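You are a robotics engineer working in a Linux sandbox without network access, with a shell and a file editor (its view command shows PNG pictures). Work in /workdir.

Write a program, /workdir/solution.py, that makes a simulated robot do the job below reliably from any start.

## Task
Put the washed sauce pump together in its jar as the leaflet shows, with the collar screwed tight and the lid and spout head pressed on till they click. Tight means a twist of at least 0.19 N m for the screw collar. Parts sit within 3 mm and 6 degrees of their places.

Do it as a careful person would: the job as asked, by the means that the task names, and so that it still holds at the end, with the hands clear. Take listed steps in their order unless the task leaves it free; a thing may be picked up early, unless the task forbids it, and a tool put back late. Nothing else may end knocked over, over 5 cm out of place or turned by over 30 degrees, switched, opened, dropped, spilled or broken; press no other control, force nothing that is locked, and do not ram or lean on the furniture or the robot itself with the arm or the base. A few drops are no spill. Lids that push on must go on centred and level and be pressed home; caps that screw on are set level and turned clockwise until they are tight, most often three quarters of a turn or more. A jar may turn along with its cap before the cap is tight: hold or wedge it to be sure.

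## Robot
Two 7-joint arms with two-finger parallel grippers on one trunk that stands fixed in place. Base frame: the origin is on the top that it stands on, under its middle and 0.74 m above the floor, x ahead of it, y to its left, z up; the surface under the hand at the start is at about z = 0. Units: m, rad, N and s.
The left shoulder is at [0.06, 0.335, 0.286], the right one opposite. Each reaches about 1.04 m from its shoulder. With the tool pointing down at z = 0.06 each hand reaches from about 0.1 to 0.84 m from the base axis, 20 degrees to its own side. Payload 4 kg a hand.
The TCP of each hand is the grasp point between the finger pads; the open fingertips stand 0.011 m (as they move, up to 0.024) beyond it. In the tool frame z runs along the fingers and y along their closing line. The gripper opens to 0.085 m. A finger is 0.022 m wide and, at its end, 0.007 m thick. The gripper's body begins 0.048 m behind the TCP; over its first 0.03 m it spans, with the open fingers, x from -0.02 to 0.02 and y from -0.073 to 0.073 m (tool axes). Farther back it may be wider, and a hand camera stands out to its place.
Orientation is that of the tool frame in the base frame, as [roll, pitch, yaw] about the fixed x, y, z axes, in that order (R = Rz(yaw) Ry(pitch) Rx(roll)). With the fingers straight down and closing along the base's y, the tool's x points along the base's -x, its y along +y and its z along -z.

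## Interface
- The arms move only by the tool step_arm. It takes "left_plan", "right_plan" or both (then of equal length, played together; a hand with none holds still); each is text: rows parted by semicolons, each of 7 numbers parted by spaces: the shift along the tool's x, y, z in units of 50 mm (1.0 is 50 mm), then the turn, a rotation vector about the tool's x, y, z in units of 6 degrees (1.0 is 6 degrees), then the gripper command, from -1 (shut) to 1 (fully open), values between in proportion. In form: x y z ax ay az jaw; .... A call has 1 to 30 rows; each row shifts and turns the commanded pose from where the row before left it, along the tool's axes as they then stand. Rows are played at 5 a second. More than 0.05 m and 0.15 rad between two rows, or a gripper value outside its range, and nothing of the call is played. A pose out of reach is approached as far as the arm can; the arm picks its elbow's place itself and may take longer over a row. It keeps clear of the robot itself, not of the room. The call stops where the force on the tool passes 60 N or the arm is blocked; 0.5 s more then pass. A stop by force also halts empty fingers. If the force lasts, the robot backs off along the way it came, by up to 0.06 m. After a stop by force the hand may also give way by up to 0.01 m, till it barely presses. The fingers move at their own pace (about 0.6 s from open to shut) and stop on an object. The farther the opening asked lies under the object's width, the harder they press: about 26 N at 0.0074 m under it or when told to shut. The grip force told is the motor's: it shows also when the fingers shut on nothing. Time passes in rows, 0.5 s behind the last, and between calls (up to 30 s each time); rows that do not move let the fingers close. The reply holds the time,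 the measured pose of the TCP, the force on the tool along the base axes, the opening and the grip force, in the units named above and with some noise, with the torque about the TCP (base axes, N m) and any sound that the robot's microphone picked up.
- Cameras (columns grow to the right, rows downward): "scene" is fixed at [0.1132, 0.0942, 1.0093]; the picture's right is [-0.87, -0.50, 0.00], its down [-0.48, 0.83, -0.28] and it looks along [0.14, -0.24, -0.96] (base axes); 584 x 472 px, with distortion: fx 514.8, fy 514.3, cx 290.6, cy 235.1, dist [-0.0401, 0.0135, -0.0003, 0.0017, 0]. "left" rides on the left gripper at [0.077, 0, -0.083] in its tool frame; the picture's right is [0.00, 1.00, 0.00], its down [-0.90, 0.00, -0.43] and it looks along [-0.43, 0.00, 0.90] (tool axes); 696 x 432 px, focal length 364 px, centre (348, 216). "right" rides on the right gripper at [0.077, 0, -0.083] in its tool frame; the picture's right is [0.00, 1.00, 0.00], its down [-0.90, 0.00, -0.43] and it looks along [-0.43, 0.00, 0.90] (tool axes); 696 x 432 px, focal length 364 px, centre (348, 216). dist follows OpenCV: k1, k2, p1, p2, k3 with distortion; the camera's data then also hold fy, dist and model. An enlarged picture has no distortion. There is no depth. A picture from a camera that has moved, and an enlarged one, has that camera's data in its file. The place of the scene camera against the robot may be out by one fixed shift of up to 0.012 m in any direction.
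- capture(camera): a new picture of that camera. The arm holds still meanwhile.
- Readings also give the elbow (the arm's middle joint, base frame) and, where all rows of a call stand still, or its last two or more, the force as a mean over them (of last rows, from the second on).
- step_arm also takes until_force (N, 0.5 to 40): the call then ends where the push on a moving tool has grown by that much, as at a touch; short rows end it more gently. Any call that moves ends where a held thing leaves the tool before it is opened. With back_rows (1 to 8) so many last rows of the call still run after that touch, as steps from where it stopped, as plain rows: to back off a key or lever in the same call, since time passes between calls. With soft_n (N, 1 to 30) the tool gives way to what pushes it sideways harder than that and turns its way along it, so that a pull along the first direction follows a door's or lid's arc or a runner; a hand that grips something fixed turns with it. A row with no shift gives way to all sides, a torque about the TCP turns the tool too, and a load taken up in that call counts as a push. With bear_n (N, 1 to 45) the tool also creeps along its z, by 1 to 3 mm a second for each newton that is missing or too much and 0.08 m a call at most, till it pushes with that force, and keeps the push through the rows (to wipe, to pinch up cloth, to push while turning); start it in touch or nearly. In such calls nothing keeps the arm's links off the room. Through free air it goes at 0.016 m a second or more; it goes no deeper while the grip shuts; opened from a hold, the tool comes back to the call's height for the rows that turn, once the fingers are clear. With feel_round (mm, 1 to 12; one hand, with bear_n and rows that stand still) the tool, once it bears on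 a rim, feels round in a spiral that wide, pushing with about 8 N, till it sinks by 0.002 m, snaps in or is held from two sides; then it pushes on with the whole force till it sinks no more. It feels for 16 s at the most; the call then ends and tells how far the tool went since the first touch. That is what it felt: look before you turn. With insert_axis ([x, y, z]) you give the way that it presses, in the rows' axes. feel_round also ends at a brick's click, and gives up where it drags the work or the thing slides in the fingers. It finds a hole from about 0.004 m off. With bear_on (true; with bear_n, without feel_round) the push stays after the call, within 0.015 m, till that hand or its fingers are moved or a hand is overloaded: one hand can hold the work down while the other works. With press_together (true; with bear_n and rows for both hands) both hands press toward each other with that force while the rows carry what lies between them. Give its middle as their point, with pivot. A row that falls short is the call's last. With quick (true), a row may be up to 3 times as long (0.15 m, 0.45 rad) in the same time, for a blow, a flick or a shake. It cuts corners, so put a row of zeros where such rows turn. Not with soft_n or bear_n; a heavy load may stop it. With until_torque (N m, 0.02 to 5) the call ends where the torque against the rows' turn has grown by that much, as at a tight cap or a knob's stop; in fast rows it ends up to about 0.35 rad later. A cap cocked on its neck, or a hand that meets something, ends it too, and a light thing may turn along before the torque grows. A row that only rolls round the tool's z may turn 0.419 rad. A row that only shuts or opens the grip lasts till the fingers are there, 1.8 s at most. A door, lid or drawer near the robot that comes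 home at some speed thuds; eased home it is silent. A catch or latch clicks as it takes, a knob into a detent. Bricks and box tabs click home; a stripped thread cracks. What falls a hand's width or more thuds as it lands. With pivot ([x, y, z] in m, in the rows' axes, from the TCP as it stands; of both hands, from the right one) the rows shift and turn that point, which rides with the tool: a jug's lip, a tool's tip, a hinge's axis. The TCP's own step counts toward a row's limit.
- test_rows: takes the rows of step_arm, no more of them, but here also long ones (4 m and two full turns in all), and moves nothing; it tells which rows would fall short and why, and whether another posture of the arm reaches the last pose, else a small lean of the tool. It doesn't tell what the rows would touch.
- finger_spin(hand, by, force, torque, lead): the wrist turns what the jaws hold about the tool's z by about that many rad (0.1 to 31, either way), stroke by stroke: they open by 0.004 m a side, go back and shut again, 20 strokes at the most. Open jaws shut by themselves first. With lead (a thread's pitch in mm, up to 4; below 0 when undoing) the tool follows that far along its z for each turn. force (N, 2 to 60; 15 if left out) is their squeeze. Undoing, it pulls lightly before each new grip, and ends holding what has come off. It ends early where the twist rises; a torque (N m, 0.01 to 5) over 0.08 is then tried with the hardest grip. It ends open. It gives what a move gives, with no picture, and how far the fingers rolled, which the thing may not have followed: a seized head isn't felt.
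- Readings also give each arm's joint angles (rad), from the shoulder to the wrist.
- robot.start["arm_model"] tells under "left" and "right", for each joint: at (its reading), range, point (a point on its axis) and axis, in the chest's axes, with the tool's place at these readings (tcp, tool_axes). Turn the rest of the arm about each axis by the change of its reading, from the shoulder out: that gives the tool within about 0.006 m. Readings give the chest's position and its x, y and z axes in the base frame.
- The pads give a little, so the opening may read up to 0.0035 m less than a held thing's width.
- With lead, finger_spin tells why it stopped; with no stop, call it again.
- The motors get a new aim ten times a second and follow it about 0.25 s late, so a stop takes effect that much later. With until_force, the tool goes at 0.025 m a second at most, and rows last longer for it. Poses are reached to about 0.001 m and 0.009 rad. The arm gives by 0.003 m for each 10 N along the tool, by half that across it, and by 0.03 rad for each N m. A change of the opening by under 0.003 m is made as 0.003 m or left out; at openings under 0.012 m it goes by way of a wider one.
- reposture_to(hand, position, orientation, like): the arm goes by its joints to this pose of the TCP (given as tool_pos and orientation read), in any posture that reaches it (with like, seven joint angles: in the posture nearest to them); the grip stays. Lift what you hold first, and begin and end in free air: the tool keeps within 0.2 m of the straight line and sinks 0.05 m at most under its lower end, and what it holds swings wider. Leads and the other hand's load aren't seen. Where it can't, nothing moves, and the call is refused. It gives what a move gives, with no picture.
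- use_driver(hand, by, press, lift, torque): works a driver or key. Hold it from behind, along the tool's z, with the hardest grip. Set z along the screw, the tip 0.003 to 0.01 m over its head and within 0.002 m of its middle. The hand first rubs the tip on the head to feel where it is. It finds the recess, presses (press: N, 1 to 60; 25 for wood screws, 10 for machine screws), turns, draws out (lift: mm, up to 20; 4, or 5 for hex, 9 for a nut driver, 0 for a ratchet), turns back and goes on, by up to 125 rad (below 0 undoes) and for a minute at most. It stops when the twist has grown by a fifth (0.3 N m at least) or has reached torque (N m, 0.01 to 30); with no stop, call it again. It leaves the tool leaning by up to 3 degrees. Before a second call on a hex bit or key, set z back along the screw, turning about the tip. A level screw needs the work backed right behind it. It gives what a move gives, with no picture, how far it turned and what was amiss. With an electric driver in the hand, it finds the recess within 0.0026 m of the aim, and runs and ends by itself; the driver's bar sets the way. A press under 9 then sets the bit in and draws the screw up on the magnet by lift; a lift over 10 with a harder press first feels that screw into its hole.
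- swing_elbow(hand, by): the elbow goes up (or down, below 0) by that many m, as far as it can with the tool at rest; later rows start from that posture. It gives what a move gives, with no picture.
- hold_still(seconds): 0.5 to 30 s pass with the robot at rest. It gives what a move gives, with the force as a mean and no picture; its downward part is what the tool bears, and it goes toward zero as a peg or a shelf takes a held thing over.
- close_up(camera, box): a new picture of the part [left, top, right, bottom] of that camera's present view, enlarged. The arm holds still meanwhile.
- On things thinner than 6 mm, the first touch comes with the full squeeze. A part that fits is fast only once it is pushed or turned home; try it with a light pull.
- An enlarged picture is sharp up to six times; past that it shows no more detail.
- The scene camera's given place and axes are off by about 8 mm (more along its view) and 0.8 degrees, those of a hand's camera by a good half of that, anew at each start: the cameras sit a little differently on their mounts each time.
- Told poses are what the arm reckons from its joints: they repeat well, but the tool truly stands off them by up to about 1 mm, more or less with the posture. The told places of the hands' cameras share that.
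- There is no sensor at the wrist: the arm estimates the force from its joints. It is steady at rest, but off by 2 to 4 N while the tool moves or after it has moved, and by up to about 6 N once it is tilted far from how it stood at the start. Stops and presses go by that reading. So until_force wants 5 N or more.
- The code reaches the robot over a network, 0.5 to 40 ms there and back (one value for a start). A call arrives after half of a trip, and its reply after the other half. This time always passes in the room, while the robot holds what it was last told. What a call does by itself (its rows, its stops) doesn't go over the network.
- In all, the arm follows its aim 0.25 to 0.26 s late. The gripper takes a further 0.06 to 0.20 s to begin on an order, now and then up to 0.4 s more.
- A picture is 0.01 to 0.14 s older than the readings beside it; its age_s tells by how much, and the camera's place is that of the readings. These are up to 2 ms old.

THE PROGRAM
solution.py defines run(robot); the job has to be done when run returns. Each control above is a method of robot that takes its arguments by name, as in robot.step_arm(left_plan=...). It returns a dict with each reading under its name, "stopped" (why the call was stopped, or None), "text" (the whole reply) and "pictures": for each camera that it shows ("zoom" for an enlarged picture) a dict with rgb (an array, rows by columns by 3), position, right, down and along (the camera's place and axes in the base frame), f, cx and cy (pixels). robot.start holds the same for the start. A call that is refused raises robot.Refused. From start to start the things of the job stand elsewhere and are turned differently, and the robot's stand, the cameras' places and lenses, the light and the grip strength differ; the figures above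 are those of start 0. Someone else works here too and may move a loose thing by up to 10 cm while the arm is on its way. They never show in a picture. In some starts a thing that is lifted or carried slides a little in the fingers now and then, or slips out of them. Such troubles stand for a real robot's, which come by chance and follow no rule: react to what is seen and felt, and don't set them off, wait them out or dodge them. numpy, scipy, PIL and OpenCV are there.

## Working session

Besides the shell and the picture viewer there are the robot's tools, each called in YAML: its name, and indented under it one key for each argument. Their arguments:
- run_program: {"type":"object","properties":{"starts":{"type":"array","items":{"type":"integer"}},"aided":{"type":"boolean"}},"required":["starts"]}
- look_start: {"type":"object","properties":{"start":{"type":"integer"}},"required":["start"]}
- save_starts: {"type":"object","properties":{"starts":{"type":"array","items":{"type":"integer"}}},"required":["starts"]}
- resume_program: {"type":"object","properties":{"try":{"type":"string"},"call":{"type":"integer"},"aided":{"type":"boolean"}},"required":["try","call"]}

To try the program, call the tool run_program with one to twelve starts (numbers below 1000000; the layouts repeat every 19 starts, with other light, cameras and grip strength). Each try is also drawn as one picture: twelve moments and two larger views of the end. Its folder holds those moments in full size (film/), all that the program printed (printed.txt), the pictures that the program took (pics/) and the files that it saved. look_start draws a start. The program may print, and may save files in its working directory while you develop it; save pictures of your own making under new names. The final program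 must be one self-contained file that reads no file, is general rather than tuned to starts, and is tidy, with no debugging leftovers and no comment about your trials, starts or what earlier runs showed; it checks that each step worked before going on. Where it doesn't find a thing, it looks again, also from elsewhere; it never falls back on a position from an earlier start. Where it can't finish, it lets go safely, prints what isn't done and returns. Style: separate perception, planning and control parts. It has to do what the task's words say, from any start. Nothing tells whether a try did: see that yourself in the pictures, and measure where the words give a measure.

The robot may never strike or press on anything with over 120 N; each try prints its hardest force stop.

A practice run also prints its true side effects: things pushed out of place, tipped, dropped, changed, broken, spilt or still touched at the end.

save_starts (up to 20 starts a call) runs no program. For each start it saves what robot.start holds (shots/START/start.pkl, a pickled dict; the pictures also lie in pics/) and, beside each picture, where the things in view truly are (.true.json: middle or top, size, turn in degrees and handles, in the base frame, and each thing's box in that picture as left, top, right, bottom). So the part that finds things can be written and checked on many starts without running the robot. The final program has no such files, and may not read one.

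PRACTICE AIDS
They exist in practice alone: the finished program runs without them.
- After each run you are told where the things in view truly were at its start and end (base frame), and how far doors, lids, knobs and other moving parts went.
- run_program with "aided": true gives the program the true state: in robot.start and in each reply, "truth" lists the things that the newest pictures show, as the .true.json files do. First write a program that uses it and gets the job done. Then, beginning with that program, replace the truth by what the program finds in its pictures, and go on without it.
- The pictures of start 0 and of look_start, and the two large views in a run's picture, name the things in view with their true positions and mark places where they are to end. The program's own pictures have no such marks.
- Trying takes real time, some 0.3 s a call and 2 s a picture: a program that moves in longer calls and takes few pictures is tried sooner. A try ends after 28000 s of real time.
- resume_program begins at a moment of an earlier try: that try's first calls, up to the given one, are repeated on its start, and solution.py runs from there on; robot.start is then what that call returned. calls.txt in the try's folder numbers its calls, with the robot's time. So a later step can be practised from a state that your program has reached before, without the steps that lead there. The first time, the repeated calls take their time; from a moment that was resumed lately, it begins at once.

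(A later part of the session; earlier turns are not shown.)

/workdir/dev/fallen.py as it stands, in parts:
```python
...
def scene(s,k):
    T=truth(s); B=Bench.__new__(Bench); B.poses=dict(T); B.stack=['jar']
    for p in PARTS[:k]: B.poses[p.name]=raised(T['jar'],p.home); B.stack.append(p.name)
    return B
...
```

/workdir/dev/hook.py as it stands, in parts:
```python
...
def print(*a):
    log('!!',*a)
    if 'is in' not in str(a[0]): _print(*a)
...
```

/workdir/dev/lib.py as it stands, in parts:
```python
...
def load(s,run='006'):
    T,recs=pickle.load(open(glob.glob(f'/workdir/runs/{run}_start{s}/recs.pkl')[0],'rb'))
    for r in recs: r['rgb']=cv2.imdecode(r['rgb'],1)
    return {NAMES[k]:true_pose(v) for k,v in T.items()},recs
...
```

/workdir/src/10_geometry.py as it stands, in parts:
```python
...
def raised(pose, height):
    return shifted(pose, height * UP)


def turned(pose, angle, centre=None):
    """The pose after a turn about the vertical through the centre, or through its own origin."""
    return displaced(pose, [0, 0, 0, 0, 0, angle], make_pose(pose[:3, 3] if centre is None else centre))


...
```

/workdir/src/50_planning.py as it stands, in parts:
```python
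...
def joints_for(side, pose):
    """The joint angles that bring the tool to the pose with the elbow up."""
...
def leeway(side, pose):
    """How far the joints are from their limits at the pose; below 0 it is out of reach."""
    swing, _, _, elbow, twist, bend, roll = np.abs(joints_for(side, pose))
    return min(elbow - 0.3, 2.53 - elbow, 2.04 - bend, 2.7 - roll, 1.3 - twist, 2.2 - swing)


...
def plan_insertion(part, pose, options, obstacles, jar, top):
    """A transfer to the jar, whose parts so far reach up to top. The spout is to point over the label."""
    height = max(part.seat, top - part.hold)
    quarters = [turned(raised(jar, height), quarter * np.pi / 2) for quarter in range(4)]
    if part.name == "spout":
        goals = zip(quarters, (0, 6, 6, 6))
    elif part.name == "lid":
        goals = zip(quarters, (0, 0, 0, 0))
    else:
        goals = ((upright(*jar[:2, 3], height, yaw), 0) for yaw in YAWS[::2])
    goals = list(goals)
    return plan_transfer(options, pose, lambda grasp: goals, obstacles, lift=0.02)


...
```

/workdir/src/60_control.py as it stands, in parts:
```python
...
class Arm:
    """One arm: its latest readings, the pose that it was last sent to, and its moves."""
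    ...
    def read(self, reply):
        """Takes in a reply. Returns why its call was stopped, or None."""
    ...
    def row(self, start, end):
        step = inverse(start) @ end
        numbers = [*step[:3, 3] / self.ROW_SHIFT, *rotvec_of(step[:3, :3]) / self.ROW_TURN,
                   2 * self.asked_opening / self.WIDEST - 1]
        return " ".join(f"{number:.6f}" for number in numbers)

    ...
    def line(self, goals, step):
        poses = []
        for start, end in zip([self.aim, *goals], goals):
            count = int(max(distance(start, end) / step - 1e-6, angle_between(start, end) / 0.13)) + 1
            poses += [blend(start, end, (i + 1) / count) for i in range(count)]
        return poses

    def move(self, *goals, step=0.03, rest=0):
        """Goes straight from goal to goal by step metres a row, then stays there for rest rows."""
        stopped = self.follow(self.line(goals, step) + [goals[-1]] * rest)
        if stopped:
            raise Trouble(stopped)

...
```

```bash
cd /workdir && sed -n 745,760p runs/024_start37/log.txt | cut -c1-420; ls runs/024_start37/film; python3 -c "
from PIL import Image
im=Image.open('runs/024_start37/film.png'); print(im.size)"
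```

```text
  709 repo r t1641.4 p 329.3 -439.8 380.2 F 0.5 1.1 -2.7 Tz -0.060 w 32.0 g 0  plunger:547 371 10 y-10 t95  hardest press of base, trunk or arm so far: 105 N | stops so far: 5
  710 repo l t1644.3 p 550.9 362.8 319.3 F 1.5 1.5 -1.4 Tz -0.150 w 31.6 g 0  plunger:547 371 10 y-10 t95  hardest press of base, trunk or arm so far: 105 N | stops so far: 5
  711 hold l t1645.3 p 550.7 362.9 319.7 F 1.6 1.5 -1.3 Tz -0.160 w 31.6 g 0  plunger:547 371 10 y-10 t95  hardest press of base, trunk or arm so far: 105 N | stops so far: 5
  713 repo l t1651.0 p 467.6 410.6 320.0 F 0.9 -0.2 0.0 Tz -0.050 w 31.6 g 0  plunger:547 371 10 y-10 t95  hardest press of base, trunk or arm so far: 105 N | stops so far: 5
  714 hold l t1652.0 p 467.7 410.5 319.8 F 1.0 -0.1 0.0 Tz -0.060 w 31.6 g 0  plunger:547 371 10 y-10 t95  hardest press of base, trunk or arm so far: 105 N | stops so far: 5
   F fit_loose plunger pic 715 sup 0.70 d -4.7 0.2 -0.3 err 0.3 0.4 -0.6 tilt 94.8/95 cpu 1.3
   F rate spout 0.56 cpu 0.2
   F rate bush - cpu 0.0
   F rate ring - cpu 0.0
   F rate collar - cpu 0.0
   F rate rest - cpu 0.0
   F plan_righting plunger left pitch 0.78/0.87 cost 0.85 open 0.032 to [0.545  0.3112 0.0722] cpu 2.4
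  717 step l t1657.8 p 467.7 410.5 319.9 F 1.0 -0.2 -0.1 Tz -0.050 w 31.6 g 0  plunger:547 371 10 y-10 t95  hardest press of base, trunk or arm so far: 105 N | stops so far: 5
  718 repo l t1661.1 p 539.7 385.3 323.7 F 0.9 -0.2 -1.7 Tz 0.060 w 31.6 g 0  plunger:547 371 10 y-10 t95 STOP stopped (left hand): the arm was blocked; the commanded pose is now the measured one the left forearm leant on something, up to 32 N | hardest press of base, trunk or arm so far: 105 N | stops so far: 6 | stopped (left hand): the arm was blocked; the commanded pose is now the measured one
!! plunger: stopped (left hand): the arm was blocked; the commanded pose is now the measured one
  719 repo l t1666.0 p 193.4 -18.9 319.9 F 1.5 0.6 -0.5 Tz -0.050 w 31.6 g 0  plunger:547 371 10 y-10 t95  the left forearm leant on something, up to 4 N | hardest press of base, trunk or arm so far: 105 N | stops so far: 6
00_0s.png
01_65s.png
02_108s.png
03_174s.png
04_330s.png
05_513s.png
06_710s.png
07_1012s.png
08_1258s.png
09_1553s.png
10_1825s.png
11_2151s.png
(1280, 1000)
```

View /workdir/runs/024_start37/film.png

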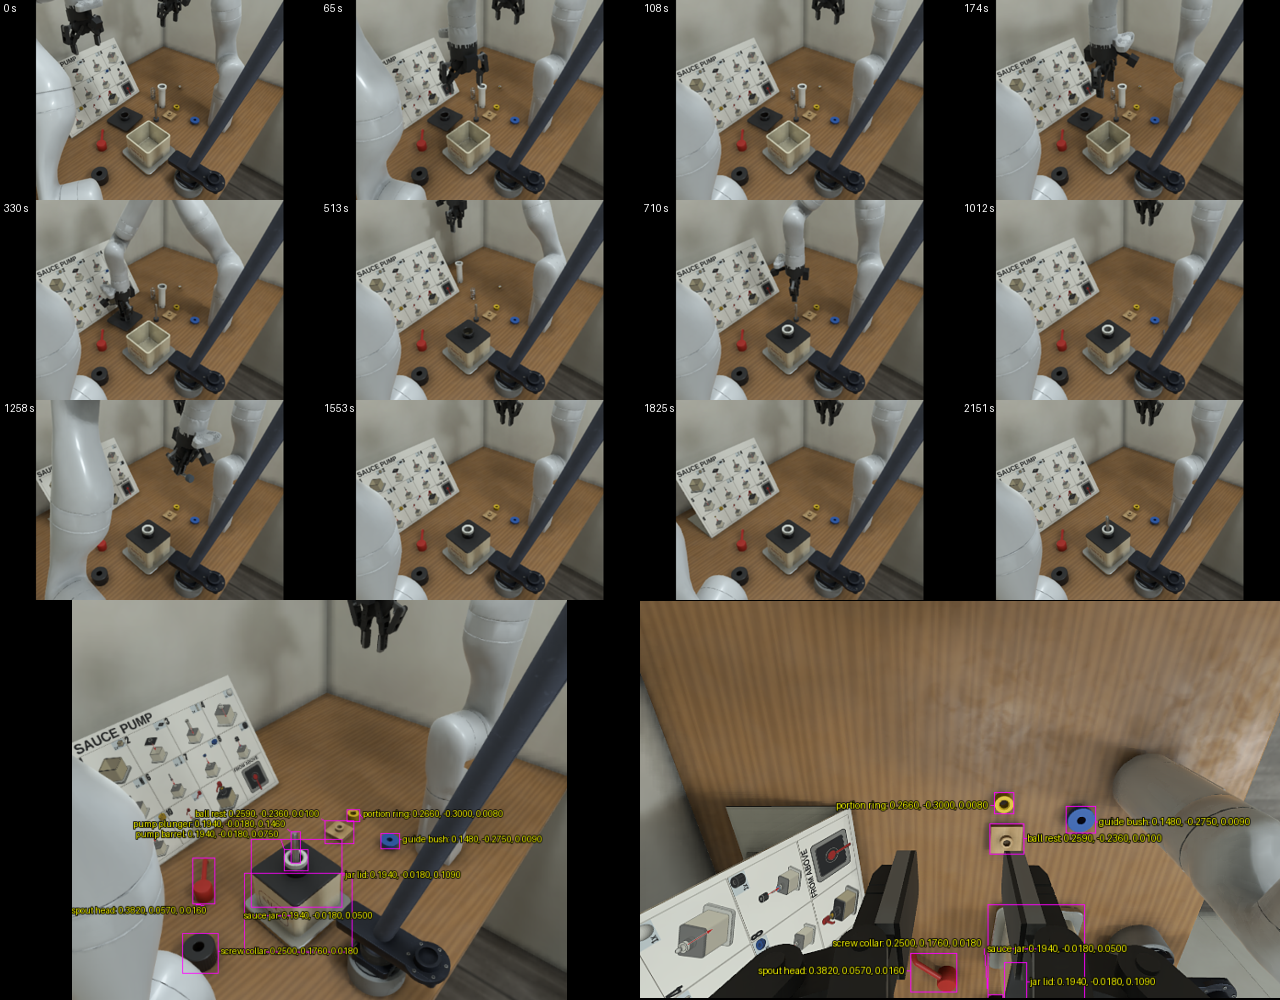

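```bash
cd /workdir && cat dev/lib.py; cat > dev/t25.py <<'E'
import pickle, json, numpy as np, cv2, sys
from PIL import Image
tiles=[]
for s in range(19):
    d=pickle.load(open(f'shots/{s}/start.pkl','rb'))
    xs=np.arange(1.05,-0.25,-0.004); ys=np.arange(0.95,-0.95,-0.004)
    X,Y=np.meshgrid(xs,ys,indexing='ij'); P=np.stack([X,Y,0*X],-1).reshape(-1,3)
    out=np.zeros((len(xs),len(ys),3),np.uint8)
    for cam in ('left','right','scene'):
        p=d['pictures'][cam]
        R=np.column_stack([p['right'],p['down'],p['along']]); L=(P-np.array(p['position']))@R
        u=L[:,0]/L[:,2]; v=L[:,1]/L[:,2]
        if 'dist' in p:
            k1,k2,p1,p2,k3=p['dist']; r2=u*u+v*v; f=1+k1*r2+k2*r2*r2; u,v=u*f,v*f
        px=np.stack([u*p['f']+p['cx'],v*p['f']+p['cy']],-1).astype(np.float32); px[L[:,2]<0.05]=-9
        im=cv2.remap(p['rgb'],px.reshape(len(xs),len(ys),2),None,cv2.INTER_LINEAR)
        m=im.sum(-1)>0; out[m]=im[m]
    for x in (0,.6,.7,.8): cv2.line(out,(0,int((1.05-x)/.004)),(475,int((1.05-x)/.004)),(0,255,0),1)
    for y in (-.8,-.7,-.6,.6,.7,.8): cv2.line(out,(int((.95-y)/.004),0),(int((.95-y)/.004),330),(0,255,255),1)
    cv2.putText(out,str(s),(5,20),0,.7,(255,255,255),2)
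    tiles.append(out)
    t=json.load(open([f for f in __import__('glob').glob(f'shots/{s}/**/*scene.true.json',recursive=True)][0]))
    t=t.get('things',t) if isinstance(t,dict) else t
    print(s,[(x['name'],x['centre'],x['yaw']) for x in t if x['name'] in('leaflet','sauce jar')], np.round(d['pictures']['scene']['position'],2))
tiles.append(0*tiles[0])
Image.fromarray(np.vstack([np.hstack(tiles[i:i+4]) for i in range(0,20,4)])).save('v/walls.png')
E
python3 dev/t25.py
```

```text
import glob,pickle,sys,time,json,os
_src=''.join(open(f).read() for f in sorted(glob.glob('/workdir/src/*.py')))
exec(compile(_src,'all','exec'))
np.set_printoptions(precision=4, suppress=True, linewidth=200)
NAMES={'sauce jar':'jar','pump barrel':'barrel','valve ball':'ball','pump spring':'spring','pump plunger':'plunger','guide bush':'bush','portion ring':'ring','jar lid':'lid','screw collar':'collar','spout head':'spout','ball rest':'rest','leaflet':'leaflet'}
def true_pose(t):
    n=NAMES[t['name']]; c=np.array(t['centre'],float); yaw=np.radians(t['yaw'])
    P=upright(c[0],c[1],0,yaw)
    if n=='spout': P=P@upright(0,0.036)
    if n=='leaflet': P=P@upright(0,0,0,np.pi/2)@upright(-0.0965,0)
    return P
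def load(s,run='006'):
    T,recs=pickle.load(open(glob.glob(f'/workdir/runs/{run}_start{s}/recs.pkl')[0],'rb'))
    for r in recs: r['rgb']=cv2.imdecode(r['rgb'],1)
    return {NAMES[k]:true_pose(v) for k,v in T.items()},recs
def loadpic(f):
    p=json.load(open(f[:-4]+'.json')); p['rgb']=cv2.imread(f)[...,::-1].copy(); return p
def draw(view,items,scale=1,gain=1.0,spacing=1.2e-3):
    im=np.clip(view.picture.rgb[...,::-1]*gain,0,255).astype(np.uint8).copy()
    if scale!=1: im=cv2.resize(im,None,fx=scale,fy=scale,interpolation=cv2.INTER_CUBIC)
    for shape,pose in items:
        m=match_edges(shape,pose,view,0.4e-3,spacing)
        if not len(m.points): continue
        px=(view.project(transform(pose,m.points))+0.5)*scale-0.5
        for p,w in zip(px,m.weights):
            cv2.circle(im,tuple(np.rint(p*16).astype(int)),12,(0,255,0) if w>0.4 else (255,0,255),-1,cv2.LINE_AA,4)
    return im
def tile(ims,cols):
    ims=list(ims); H=max(i.shape[0] for i in ims);W=max(i.shape[1] for i in ims)
    ims=[cv2.copyMakeBorder(i,0,H-i.shape[0],0,W-i.shape[1],0) for i in ims]
    while len(ims)%cols: ims.append(np.zeros_like(ims[0]))
    return np.vstack([np.hstack(ims[i:i+cols]) for i in range(0,len(ims),cols)])

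a_=0.4458
MOUNT0=make_pose([0.077,0,-0.083],np.column_stack([[0,1,0],[-np.cos(a_),0,-np.sin(a_)],[-np.sin(a_),0,np.cos(a_)]]))
def records(run,start):
    d=glob.glob(f'/workdir/runs/*{run}_start{start}')[0]
    calls=[int(l.split()[0]) for l in open(d+'/calls.txt') if l.split()[-1] in('capture','close_up')]
    pics=sorted((f for f in glob.glob(d+'/pics/*.png') if not os.path.basename(f).startswith('000')),key=lambda f:int(os.path.basename(f).split('_')[0]))
    m=dict(zip(calls,pics)); recs=pickle.load(open(d+'/fits.pkl','rb'))
    for r in recs: r['file']=m.get(r['pic'])
    return recs
def view_of(r):
    v=View(dict(rgb=cv2.imread(r['file'])[...,::-1],f=r['f'],cx=r['c'][0],cy=r['c'][1]),r['pose'],r['tt'])
    sc=[]
    for n,p in r['screens']:
        if n=='hand': sc.append((Shape(*hand_boxes(r['opening'])[4:]),p))
        elif n!='fix': sc.append((THINGS[n].bulk or THINGS[n].shape,p))
    return v.behind(sc+FIXTURES)
0 [('sauce jar', [0.41, -0.096, 0.05], -88.0), ('leaflet', [0.677, -0.12, 0.133], -88.0)] [0.11 0.09 1.01]
1 [('sauce jar', [0.277, 0.047, 0.05], 79.0), ('leaflet', [0.675, 0.035, 0.133], -89.0)] [-0.03 -0.47  0.86]
2 [('sauce jar', [0.368, 0.01, 0.05], 172.0), ('leaflet', [0.67, 0.066, 0.133], -94.0)] [-0.12 -0.06  1.37]
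3 [('sauce jar', [0.268, -0.021, 0.05], -94.0), ('leaflet', [0.609, -0.105, 0.133], -89.0)] [-0.05 -0.08  1.38]
4 [('sauce jar', [0.362, 0.089, 0.05], 86.0), ('leaflet', [0.673, 0.103, 0.133], -91.0)] [ 0.   -0.43  0.84]
5 [('sauce jar', [0.332, 0.124, 0.05], -13.0), ('leaflet', [0.656, 0.098, 0.133], -88.0)] [-0.11 -0.3   0.91]
6 [('sauce jar', [0.221, 0.073, 0.05], -6.0), ('leaflet', [0.638, 0.055, 0.133], -90.0)] [-0.05  0.43  0.83]
7 [('sauce jar', [0.299, -0.049, 0.05], -101.0), ('leaflet', [0.628, 0.006, 0.133], -91.0)] [-0.06  0.02  1.04]
8 [('sauce jar', [0.282, -0.002, 0.05], 83.0), ('leaflet', [0.682, -0.039, 0.133], -89.0)] [ 0.03 -0.03  1.1 ]
9 [('sauce jar', [0.385, 0.001, 0.05], 169.0), ('leaflet', [0.622, 0.04, 0.133], -88.0)] [-0.17 -0.51  0.87]
10 [('sauce jar', [0.243, -0.022, 0.05], 73.0), ('leaflet', [0.592, -0.021, 0.133], -84.0)] [-0.15  0.35  0.86]
11 [('sauce jar', [0.205, 0.094, 0.05], 9.0), ('leaflet', [0.638, 0.055, 0.133], -90.0)] [-0.14 -0.35  0.79]
12 [('sauce jar', [0.457, 0.086, 0.05], -3.0), ('leaflet', [0.665, 0.047, 0.133], -88.0)] [0.08 0.08 1.03]
13 [('sauce jar', [0.421, 0.108, 0.05], -24.0), ('leaflet', [0.651, 0.202, 0.133], -86.0)] [0.09 0.03 0.99]
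14 [('sauce jar', [0.373, 0.006, 0.05], -106.0), ('leaflet', [0.688, 0.005, 0.133], -90.0)] [-0.13 -0.36  0.93]
15 [('sauce jar', [0.289, 0.047, 0.05], -177.0), ('leaflet', [0.619, 0.053, 0.133], -87.0)] [-0.24 -0.1   1.37]
16 [('sauce jar', [0.412, 0.029, 0.05], -36.0), ('leaflet', [0.649, -0.039, 0.133], -93.0)] [-0.09 -0.    0.78]
17 [('sauce jar', [0.363, 0.127, 0.05], -156.0), ('leaflet', [0.68, 0.04, 0.133], -91.0)] [-0.08  0.37  1.32]
18 [('sauce jar', [0.194, -0.018, 0.05], 175.0), ('leaflet', [0.592, -0.079, 0.133], -89.0)] [-0.2   0.26  0.84]
```

View /workdir/v/walls.png

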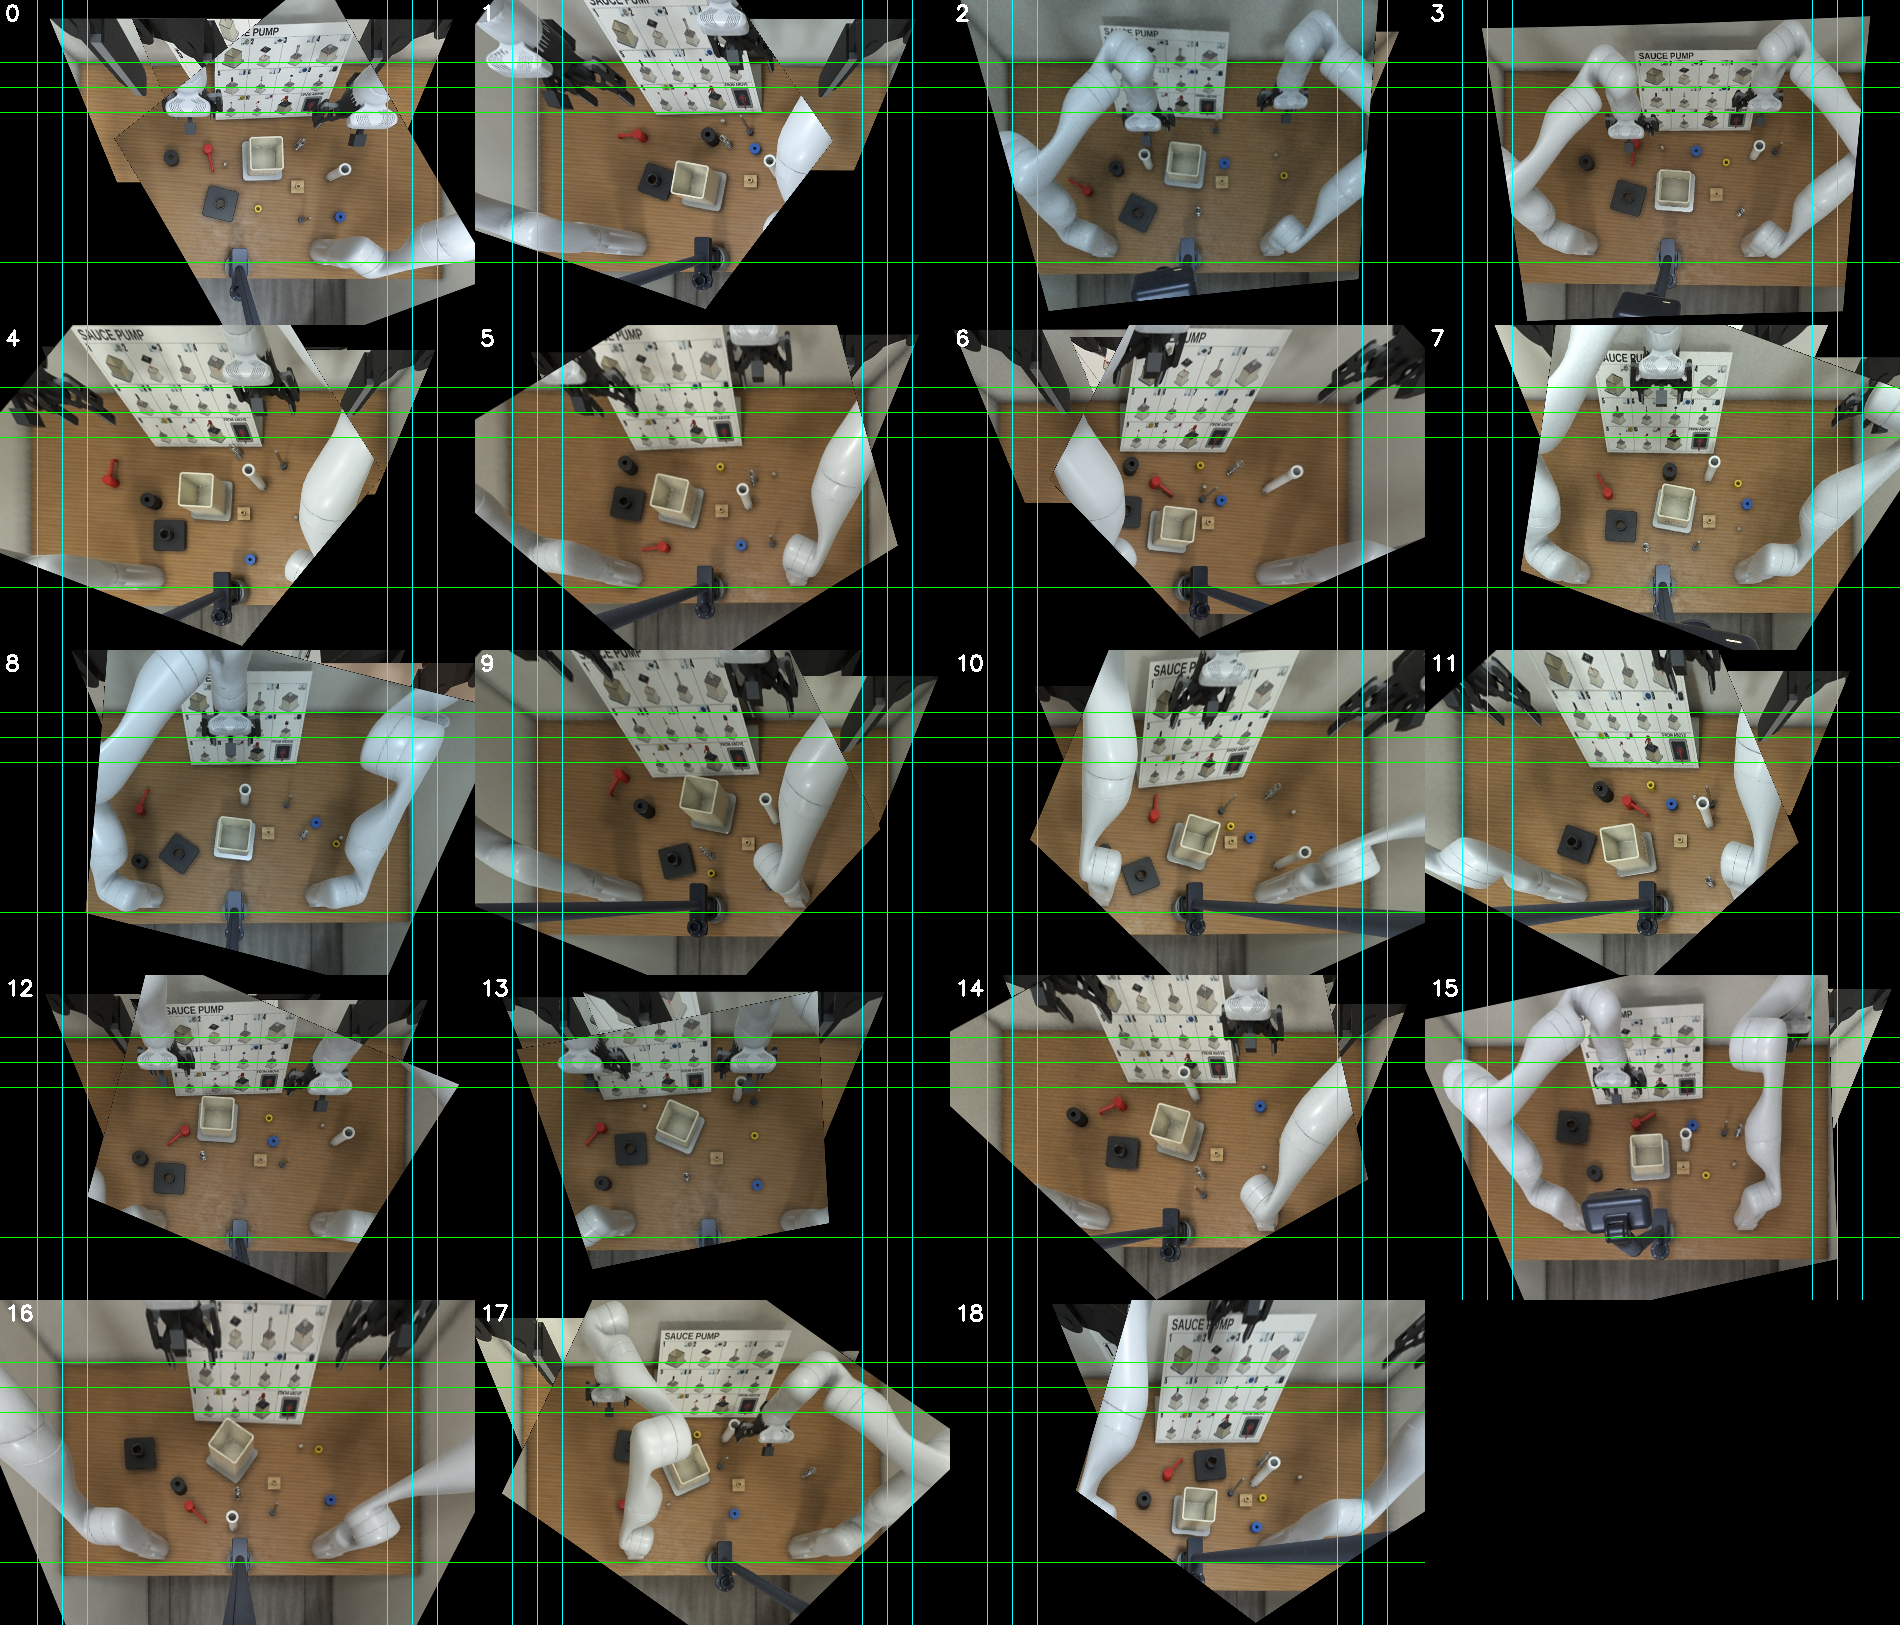

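```bash
cd /workdir && cat dev/e9.py; cat dev/build.py; cat > dev/e10.py <<'E'
def run(robot):
    np.set_printoptions(precision=2, suppress=True, linewidth=200)
    arm=Arm(robot,'left',[]); arm.asked_opening=0
    def show(tag,r): print(tag,np.array(r['left_joint angles']),'model',joints_for('left',arm.pose),'elbow',np.array(r['left_elbow']),np.round(np.array(r['left_tool_pos'])*1e3,1).tolist(),r['time'],r['stopped'])
    show('start',robot.start)
    tilt=np.arccos(-arm.pose[2,2])
    start=raised(arm.pose,0.08)
    arm.move(start)
    for k in range(6):
        goal=turned(arm.aim,-0.7)
        if leeway('left',goal)<0: print('leeway'); break
        p=[arm.aim]+arm.line([goal],0.015)
        r=robot.step_arm(left_plan='; '.join(arm.row(a,b) for a,b in zip(p,p[1:]))); arm.read(r); arm.aim=goal; show('turn',r)
        if abs(arm.joints[2])>0.25:
            r=robot.swing_elbow(hand='left',by=0.3); arm.read(r); show(' swing',r); print('   ',[l for l in r['text'].split('\n') if not l.startswith(('left_','right_','chest','time'))])
E
python3 dev/build.py dev/e10.py
```

```text
def run(robot):
    np.set_printoptions(precision=3, suppress=True, linewidth=200)
    r=robot.hold_still(seconds=0.5)
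    for s in SIDES:
        a=Arm(robot,s,[]); a.read(r)
        print(s,a.pose[:3,3],a.pose[:3,2],a.pose[:3,0],'j',a.joints,'model',joints_for(s,a.pose),'elbow',r[s+'_elbow'])
import glob,sys
# build.py [extra files...] -> solution.py
parts=[open(f).read() for f in sorted(glob.glob('/workdir/src/*.py'))]+[open(f).read() for f in sys.argv[1:]]
src='\n\n\n'.join(p.strip('\n') for p in parts)+'\n'
compile(src,'solution.py','exec')
open('/workdir/solution.py','w').write(src)
print(len(src.split('\n')),'lines')
1917 lines
```

resume_program:
  try: "024_start37"
  call: 588

```text
start 37: the program ran to its end; ended at 1320 s after 1 calls; force stops 0; side effects: pump plunger is still touched; picture: runs/025_start37/film.png
truly, at the start (base frame, m): sauce jar middle [0.194, -0.018, 0.05], turned 175.0 degrees; pump barrel middle [0.331, -0.27, 0.061], turned -170.0 degrees; valve ball middle [0.352, -0.45, 0.009], turned -37.0 degrees; pump spring middle [0.408, -0.294, 0.029], turned 11.0 degrees; pump plunger middle [0.289, -0.176, 0.048], turned 52.0 degrees; guide bush middle [0.148, -0.275, 0.009], turned -27.0 degrees; portion ring middle [0.266, -0.3, 0.008], turned 130.0 degrees; jar lid middle [0.401, -0.091, 0.017], turned -175.0 degrees; screw collar middle [0.25, 0.176, 0.018], turned -154.0 degrees; spout head middle [0.382, 0.057, 0.016], turned 47.0 degrees; leaflet middle [0.592, -0.079, 0.133], turned -89.0 degrees; ball rest middle [0.259, -0.235, 0.01], turned -90.0 degrees
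truly, at the end (base frame, m): sauce jar middle [0.194, -0.018, 0.05], turned 175.0 degrees; pump barrel middle [0.194, -0.018, 0.075], turned 180.0 degrees; pump spring middle [0.195, -0.018, 0.069], turned 58.0 degrees; guide bush middle [0.148, -0.275, 0.009], turned -27.0 degrees; portion ring middle [0.266, -0.3, 0.008], turned 130.0 degrees; jar lid middle [0.194, -0.018, 0.109], turned 175.0 degrees; screw collar middle [0.25, 0.176, 0.018], turned -154.0 degrees; spout head middle [0.382, 0.057, 0.016], turned 47.0 degrees; leaflet middle [0.592, -0.079, 0.133], turned -89.0 degrees; ball rest middle [0.259, -0.236, 0.01], turned -90.0 degrees
start [ 0.39  0.94  0.56  2.44 -2.53  1.12  2.74] model [ 0.    0.87  0.    2.42  0.33 -0.92  0.06] elbow [0.38 0.21 0.53] [538.0, 254.9, 26.3] 1319.0 None
leeway
```

```bash
cd /workdir && python3 - <<'E'
s=open('dev/e10.py').read()
s=s.replace("        if leeway('left',goal)<0: print('leeway'); break\n","").replace("range(6)","range(4)").replace("-0.7","0.7")
open('dev/e10.py','w').write(s)
E
python3 dev/build.py dev/e10.py
```

```text
1916 lines
```

resume_program:
  try: "024_start37"
  call: 588

```text
start 37: the program ran to its end; ended at 1330 s after 7 calls; force stops 0; side effects: pump plunger is still touched; picture: runs/026_start37/film.png
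truly, at the start (base frame, m): sauce jar middle [0.194, -0.018, 0.05], turned 175.0 degrees; pump barrel middle [0.331, -0.27, 0.061], turned -170.0 degrees; valve ball middle [0.352, -0.45, 0.009], turned -37.0 degrees; pump spring middle [0.408, -0.294, 0.029], turned 11.0 degrees; pump plunger middle [0.289, -0.176, 0.048], turned 52.0 degrees; guide bush middle [0.148, -0.275, 0.009], turned -27.0 degrees; portion ring middle [0.266, -0.3, 0.008], turned 130.0 degrees; jar lid middle [0.401, -0.091, 0.017], turned -175.0 degrees; screw collar middle [0.25, 0.176, 0.018], turned -154.0 degrees; spout head middle [0.382, 0.057, 0.016], turned 47.0 degrees; leaflet middle [0.592, -0.079, 0.133], turned -89.0 degrees; ball rest middle [0.259, -0.235, 0.01], turned -90.0 degrees
truly, at the end (base frame, m): sauce jar middle [0.194, -0.018, 0.05], turned 175.0 degrees; pump barrel middle [0.194, -0.018, 0.075], turned 180.0 degrees; pump plunger middle [0.518, 0.272, 0.09], turned 30.0 degrees; guide bush middle [0.148, -0.275, 0.009], turned -27.0 degrees; portion ring middle [0.266, -0.3, 0.008], turned 130.0 degrees; jar lid middle [0.194, -0.018, 0.109], turned 175.0 degrees; screw collar middle [0.25, 0.176, 0.018], turned -154.0 degrees; spout head middle [0.382, 0.057, 0.016], turned 47.0 degrees; leaflet middle [0.619, -0.067, 0.133], turned -96.0 degrees; ball rest middle [0.259, -0.236, 0.01], turned -90.0 degrees
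start [ 0.39  0.94  0.56  2.44 -2.53  1.12  2.74] model [ 0.    0.87  0.    2.42  0.33 -0.92  0.06] elbow [0.38 0.21 0.53] [538.0, 254.9, 26.3] 1319.0 None
turn [ 1.16  0.8   0.95  2.33 -3.02  0.29  2.12] model [ 0.51  0.6   0.    2.3  -1.07 -0.65  0.3 ] elbow [0.19 0.05 0.58] [538.0, 253.7, 107.0] 1321.8 None
 swing [ 1.15  0.79  0.95  2.34 -3.02  0.29  2.12] model [ 0.51  0.6   0.    2.3  -1.07 -0.65  0.29] elbow [0.19 0.05 0.58] [537.7, 254.2, 106.8] 1322.6 None
    ['left hand out of reach, approached as far as the arm can: row 1']
turn [ 1.19  0.93  0.9   1.87 -2.94 -0.59  1.4 ] model [ 0.64  0.76  0.    1.83  1.03  0.97 -2.46] elbow [0.2  0.02 0.53] [537.7, 253.3, 106.4] 1324.3 None
 swing [ 0.79  0.76  0.25  1.85 -2.24 -0.83  0.79] model [ 0.64  0.76  0.    1.83  1.03  0.97 -2.46] elbow [0.27 0.13 0.59] [537.8, 253.7, 106.5] 1326.6 None
    ['left hand out of reach, approached as far as the arm can: row 1']
turn [ 0.63  0.97  0.21  1.3  -2.69 -1.4   0.75] model [ 0.53  0.97  0.    1.28  0.59  1.47 -2.5 ] elbow [0.34 0.13 0.52] [537.6, 253.6, 106.5] 1328.3 None
turn [ 0.33  1.18  0.01  0.79 -2.86 -1.91  0.38] model [ 0.34  1.19  0.    0.77  0.28  1.92 -2.77] elbow [0.43 0.21 0.45] [538.1, 253.7, 106.7] 1330.0 None
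```

```bash
cd /workdir && cat dev/fallen.py dev/t21.py dev/t22.py; cp -r src dev/src_ctx6; sed -n 1,202p src/20_shapes.py
```

```text
from lib import *
from t15 import truth
from scipy.spatial import cKDTree
def scene(s,k):
    T=truth(s); B=Bench.__new__(Bench); B.poses=dict(T); B.stack=['jar']
    for p in PARTS[:k]: B.poses[p.name]=raised(T['jar'],p.home); B.stack.append(p.name)
    return B
def sample_fall(B,part,rng):
    th=part.thing; src=B.poses[part.name][:3,3]; jar=B.poses['jar'][:3,3]
    tree=cKDTree(B.obstacles(part.name)[:,:]); 
    def free(pose):
        pts=transform(pose,th.shape.surface)
        loc=transform(inverse(B.poses['jar']),pts)
        if (np.abs(loc[:,:2]).max(1)<0.06).any(): return False
        for _,f in FIXTURES:
            if (np.linalg.norm(pts[:,:2]-f[:2,3],axis=1)<0.055).any(): return False
        if 'leaflet' in B.poses and transform(inverse(B.poses['leaflet']),pts)[:,0].max()>-0.002: return False
        return tree.query(pts,distance_upper_bound=0.0022)[0].min()>0.002
    while True:
        u=0 if rng.random()<.5 else rng.random()
        start=src+(jar-src)*u; lie=th.lies[rng.integers(1,len(th.lies))] if len(th.lies)>1 else th.lies[0]
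        yaw=rng.uniform(-np.pi,np.pi); move=np.append(rng.normal(0,0.06,2),0)
        pose=upright(*start[:2],0,yaw)@lie
        if not free(pose): continue
        for t in np.linspace(0,1,80):
            nxt=upright(*(start+t*move)[:2],0,yaw)@lie
            if not free(nxt): break
            pose=nxt
        if th.middle(pose)[0]>0.0: return pose
if __name__=='__main__':
    cases=[]
    rng=np.random.default_rng(0)
    for s in range(19):
        for k,part in enumerate(PARTS):
            B=scene(s,k)
            if any(p.name not in B.poses for p in PARTS[k:k+1]): continue
            for _ in range(dict(barrel=5,spring=4,plunger=4,ball=3,lid=1).get(part.name,2)):
                cases.append((s,k,sample_fall(B,part,rng)))
    pickle.dump(cases,open('dev/cases.pkl','wb')); print(len(cases))
from fallen import *
import collections
cases=pickle.load(open('dev/cases.pkl','rb')); sel=sys.argv[1].split(','); mod=int(sys.argv[2]); rem=int(sys.argv[3])
res=collections.defaultdict(collections.Counter); T=collections.defaultdict(list)
def settle(th,pose):
    c=[upright(*th.middle(pose)[:2],0,y)@lie for lie in th.lies for y in np.radians(np.arange(0,360,2))]
    if th is THINGS['spout']: return min(c,key=lambda p:np.linalg.norm(p[:3,2]-pose[:3,2])+.1*np.linalg.norm(p[:3,1]-pose[:3,1]))
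    return th.on_table(pose)
def gap(B,a,b): return cKDTree(transform(B.poses[a],THINGS[a].shape.surface)).query(transform(B.poses[b],THINGS[b].shape.samples))[0].min()
for i,(s,k,pose) in enumerate(cases):
    part=PARTS[k]
    if (part.name not in sel and sel!=['all'] and str(i) not in sel) or i%mod!=rem: continue
    B=scene(s,k); steps=''; t0=time.time(); p0=pose
    for _ in range(6):
        B.poses[part.name]=pose; ob=B.obstacles(part.name); G=grasps(part,pose,ob)
        if is_standing(pose): plan=plan_insertion(part,pose,G,ob,B.poses['jar'],B.top); c='I'
        else: plan=plan_righting(part,pose,G,ob); c='R'
        if not plan: plan=plan_shift(part,pose,G,ob); c='S'
        if not plan:
            for o in [o for o in PARTS[k+1:] if o.name in B.poses and gap(B,o.name,part.name)<0.04]:
                q=B.poses[o.name]; ob2=B.obstacles(o.name); pl=plan_shift(o,q,grasps(o,q,ob2),ob2)
                if pl: B.poses[o.name]=pl[1]@inverse(pl[0].tool)@q; steps+='N'; break
            else: steps+='x' if G else 'X'; break
            continue
        steps+=c
        if c=='I': break
        pose=settle(part.thing,plan[1]@inverse(plan[0].tool)@pose)
    res[part.name][steps]+=1; T[part.name].append(time.time()-t0)
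    if steps[-1]!='I' or len(steps)>4:
        m=part.thing.middle(p0); B.poses[part.name]=p0; near=min((n for n in B.poses if n!=part.name),key=lambda n:gap(B,n,part.name))
        print(i,s,part.name,steps,np.round(m,3),np.round(p0[:3,2],2),near,flush=True)
for n in res: print(n,dict(res[n]),f'{np.mean(T[n]):.1f} {np.max(T[n]):.1f}')
from fallen import *
cases=pickle.load(open('dev/cases.pkl','rb'))
def desc(t): 
    return f"p{np.round(t[:3,3],3)} z{np.round(t[:3,2],2)} x{np.round(t[:3,0],2)}"
for i in map(int,sys.argv[1:]):
    s,k,pose=cases[i]; part=PARTS[k]; B=scene(s,k); ob=B.obstacles(part.name); print('##',i,part.name)
    for _ in range(4):
        G=grasps(part,pose,ob); print('  at',np.round(part.thing.middle(pose),3),np.round(pose[:3,2],2),len(G),'grasps; steep',sum(-g.tool[:3,2]@pose[:3,2]>0.45 for g in G))
        if is_standing(pose): plan=plan_insertion(part,pose,G,B.poses['jar'],B.top,ob); c='I'
        else: plan=plan_righting(part,pose,G,ob); c='R'
        if not plan: plan=plan_shift(part,pose,G,ob); c='S'
        if not plan: break
        print('   ',c,plan[0].side,desc(plan[0].tool),'->',desc(plan[1]))
        if c=='I': break
        pose=plan[1]@inverse(plan[0].tool)@pose; pose=part.thing.on_table(pose)
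# ======================================================================================
# Shapes: what the things and the hands look like
# ======================================================================================

class Box:
    """A box between two corners."""

    def __init__(self, corner, opposite):
        self.low, self.high = np.minimum(corner, opposite), np.maximum(corner, opposite)

    @cached_property
    def corners(self):
        return np.array(list(product(*zip(self.low, self.high))))

    def gap(self, points):
        return np.linalg.norm(np.maximum(np.maximum(self.low - points, points - self.high), 0), axis=-1)

    def entry(self, points, eye):
        """How far from each point its line to the eye enters the box; infinite where it misses."""
        rays = unit(eye - points) + 1e-12
        first, second = (self.low - points) / rays, (self.high - points) / rays
        enters, leaves = np.maximum(np.minimum(first, second).max(axis=1), 0), np.maximum(first, second).min(axis=1)
        return np.where((leaves > enters) & (enters < np.linalg.norm(eye - points, axis=1)), enters, np.inf)

    def hides(self, points, eye):
        return np.isfinite(self.entry(points, eye)) & (self.gap(eye) > 0)


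class Turned:
    """A solid swept round its z axis from a closed profile of (radius, height) in mm.

    With a core, the profile runs round a rectangle of these half widths, which rounds its corners,
    and hole is the radius of a bore through that rectangle.
    The profile's corners are the edges that a camera sees, but for those listed as blank.
    """
    CELL = 0.1 * MM
    RAY_STEPS = np.cumsum(np.minimum(0.3 * MM * 1.15 ** np.arange(64), 2.5 * MM))

    def __init__(self, profile, core=(0, 0), hole=0, frame=None, blank=()):
        self.profile, self.core, self.hole = np.array(profile, float) * MM, np.array(core) * MM, hole * MM
        self.frame = np.eye(4) if frame is None else frame
        self.corners = [corner for i, corner in enumerate(self.profile) if corner[0] > 0 and i not in blank]
        (_, bottom), (radius, top) = self.profile.min(axis=0), self.profile.max(axis=0)
        self.bounds = Box((*(-self.core - radius), bottom), (*(self.core + radius), top))
        self.floor = bottom - 2 * self.CELL
        cells = np.rint((self.profile - [0, self.floor]) / self.CELL).astype(np.int32)
        section = cv2.fillPoly(np.zeros(cells.max(axis=0)[::-1] + 3, np.uint8), [cells], 1)
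        self.section = cv2.erode(section, np.ones((3, 3), np.uint8))

    def contains(self, local):
        radius = np.linalg.norm(np.maximum(np.abs(local[..., :2]) - self.core, 0), axis=-1)
        rows = np.clip((local[..., 2] - self.floor) / self.CELL + 0.5, 0, self.section.shape[0] - 1)
        columns = np.minimum(radius / self.CELL + 0.5, self.section.shape[1] - 1)
        inside = self.section[rows.astype(int), columns.astype(int)] > 0
        return inside & (np.hypot(local[..., 0], local[..., 1]) > self.hole) if self.hole else inside

    def hides(self, points, eye):
        points, eye = transform(inverse(self.frame), points), transform(inverse(self.frame), eye)
        entry = self.bounds.entry(points, eye)
        hidden = np.isfinite(entry)
        lengths = entry[hidden, None] + self.RAY_STEPS
        along_rays = points[hidden, None] + unit(eye - points[hidden])[:, None] * lengths[..., None]
        hidden[hidden] = self.contains(along_rays).any(axis=1)
        return hidden

    def loop(self, radius, height, spacing):
        """Points and tangents all round the solid at one point of its profile."""
        count = 4 * max(2, int(np.ceil(radius * np.pi / 2 / spacing)))
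        angles = (np.arange(count) + 0.5) * 2 * np.pi / count
        outward = np.stack([np.cos(angles), np.sin(angles)], axis=1)
        points = radius * outward + self.core * np.sign(outward)
        for side in np.array([[1, 0], [0, 1], [-1, 0], [0, -1]]):
            half = abs(self.core @ side[::-1])
            run = np.linspace(-half, half, int(2 * half / spacing) + 2)[1:-1, None]
            points = np.vstack([points, side * (self.core + radius) + run * side[::-1]])
            outward = np.vstack([outward, np.tile(side, (len(run), 1))])
        tangents = np.stack([-outward[:, 1], outward[:, 0], np.zeros(len(points))], axis=1)
        return np.column_stack([points, np.full(len(points), height)]), tangents

    def outlines(self, eye, spacing):
        """The straight outlines of the round walls, as seen from the eye."""
        lines = []
        for (radius, bottom), (next_radius, top) in zip(self.profile, self.profile[1:]):
            if radius == next_radius > 0 and top - bottom > spacing and np.hypot(*eye[:2]) > 1.2 * radius:
                heights = np.arange(bottom + spacing / 2, top, spacing)
                for sign in (-1, 1):
                    angle = np.arctan2(eye[1], eye[0]) + sign * np.arccos(radius / np.hypot(*eye[:2]))
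                    lines.append((radius * heading(angle) + np.outer(heights, UP), np.tile(UP, (len(heights), 1))))
        return lines

    def edges(self, eye, spacing):
        lines = [self.loop(radius, height, spacing) for radius, height in self.corners]
        if not self.core.any():
            lines += self.outlines(transform(inverse(self.frame), eye), spacing)
        return [(transform(self.frame, points), tangents @ self.frame[:3, :3].T) for points, tangents in lines]

    def surface(self, spacing):
        parts = []
        for start, end in zip(self.profile, np.roll(self.profile, -1, axis=0)):
            count = int(np.linalg.norm(end - start) / spacing) + 1
            parts += [self.loop(*corner, spacing)[0] for corner in np.linspace(start, end, count, endpoint=False)
                      if corner[0] > 0]
        across = [np.linspace(-half, half, int(2 * half / spacing) + 1) for half in self.core]
        parts += [np.array(list(product(*across, [height]))) for radius, height in self.profile if radius == 0]
        return transform(self.frame, np.vstack(parts))


class Sphere(Turned):
    """A polished ball that rests on z = 0. Besides its outline it shows the horizon, mirrored."""

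    def __init__(self, radius):
        angles = np.linspace(0, np.pi, 25)
        super().__init__(radius * np.stack([np.sin(angles), 1 - np.cos(angles)], axis=1))
        self.radius = radius * MM

    def edges(self, eye, spacing):
        sight = eye - self.radius * UP
        sine = self.radius / np.linalg.norm(sight)
        frame = make_pose(self.radius * UP, turn_onto(UP, unit(sight)))
        points, tangents = self.loop(self.radius * np.sqrt(1 - sine ** 2), self.radius * sine, spacing)
        normals = unit(unit(sight) + unit(self.loop(self.radius, 0, spacing)[0]))
        return [(transform(frame, points), tangents @ frame[:3, :3].T),
                (self.radius * (UP + normals), unit(np.roll(normals, -1, axis=0) - np.roll(normals, 1, axis=0)))]


class Coil(Turned):
    """A right-handed spring of round wire; rises lists (turns, height in mm) along the wire."""

    def __init__(self, radius, wire, rises):
        self.turns, heights = np.array(rises, float).T
        top = heights[-1] + wire
        super().__init__([(radius - wire, 0), (radius + wire, 0), (radius + wire, top), (radius - wire, top)])
        self.radius, self.wire, self.heights = radius * MM, wire * MM, heights * MM

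    def contains(self, local):
        share = np.arctan2(local[..., 1], local[..., 0]) / (2 * np.pi) % 1
        nearest = np.rint(np.interp(local[..., 2], self.heights, self.turns) - share) + share
        above = local[..., 2] - np.interp(nearest, self.turns, self.heights)
        return np.hypot(np.hypot(local[..., 0], local[..., 1]) - self.radius, above) < 0.8 * self.wire

    def edges(self, eye, spacing):
        turns = np.arange(0, self.turns[-1], 1.5 * spacing / (2 * np.pi * self.radius))
        line = np.column_stack([self.radius * np.cos(2 * np.pi * turns), self.radius * np.sin(2 * np.pi * turns),
                                np.interp(turns, self.turns, self.heights)])
        tangents = unit(np.gradient(line, axis=0))
        across = self.wire * unit(np.cross(tangents, eye - line))
        return [(line + across, tangents), (line - across, tangents)]


class Shape:
    """One or more solids in a common frame. Grain is the spacing of the points that stand for its surface."""

    def __init__(self, *solids, grain=3 * MM):
        self.solids, self.grain = solids, grain

    def hides(self, points, eye):
        """Which points lie behind this shape, as seen from the eye."""
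        return np.any([solid.hides(points, eye) for solid in self.solids], axis=0)

    def edges(self, eye, spacing):
        """Points and tangents of the edges that the eye sees."""
        lines = [line for solid in self.solids for line in solid.edges(eye, spacing * self.grain / (3 * MM))]
        points, tangents = (np.vstack(part) for part in zip(*lines))
        seen = ~self.hides(points, eye)
        return points[seen], tangents[seen]

    @cached_property
    def surface(self):
        points = np.vstack([solid.surface(self.grain) for solid in self.solids])
        return points[np.unique(np.rint(points / self.grain), axis=0, return_index=True)[1]]

    @cached_property
    def middle(self):
        return (self.surface.min(axis=0) + self.surface.max(axis=0)) / 2

    @cached_property
    def radius(self):
        return float(np.linalg.norm(self.surface - self.middle, axis=1).max())

    @cached_property
    def samples(self):
        """A few dozen points from all over the surface."""
        return self.surface[np.linspace(0, len(self.surface) - 1, 40).astype(int)]

    def heights(self, pose):
        """The lowest and the highest z of the shape at the pose."""
        heights = transform(pose, self.surface)[:, 2]
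        return heights.min(), heights.max()

    def resting(self, rotation):
        """The pose in which the shape, turned like this, rests on z = 0 with its middle over the origin."""
        pose = make_pose(-rotation @ self.middle, rotation)
        return raised(pose, -self.heights(pose)[0])


def hidden_from(eye, points, screens):
    """Which points lie behind one of the screens, a list of (shape, pose)."""
    hidden = np.zeros(len(points), bool)
    for shape, pose in screens:
        to_shape = inverse(pose)
        hidden[~hidden] = shape.hides(transform(to_shape, points[~hidden]), transform(to_shape, eye))
    return hidden
```

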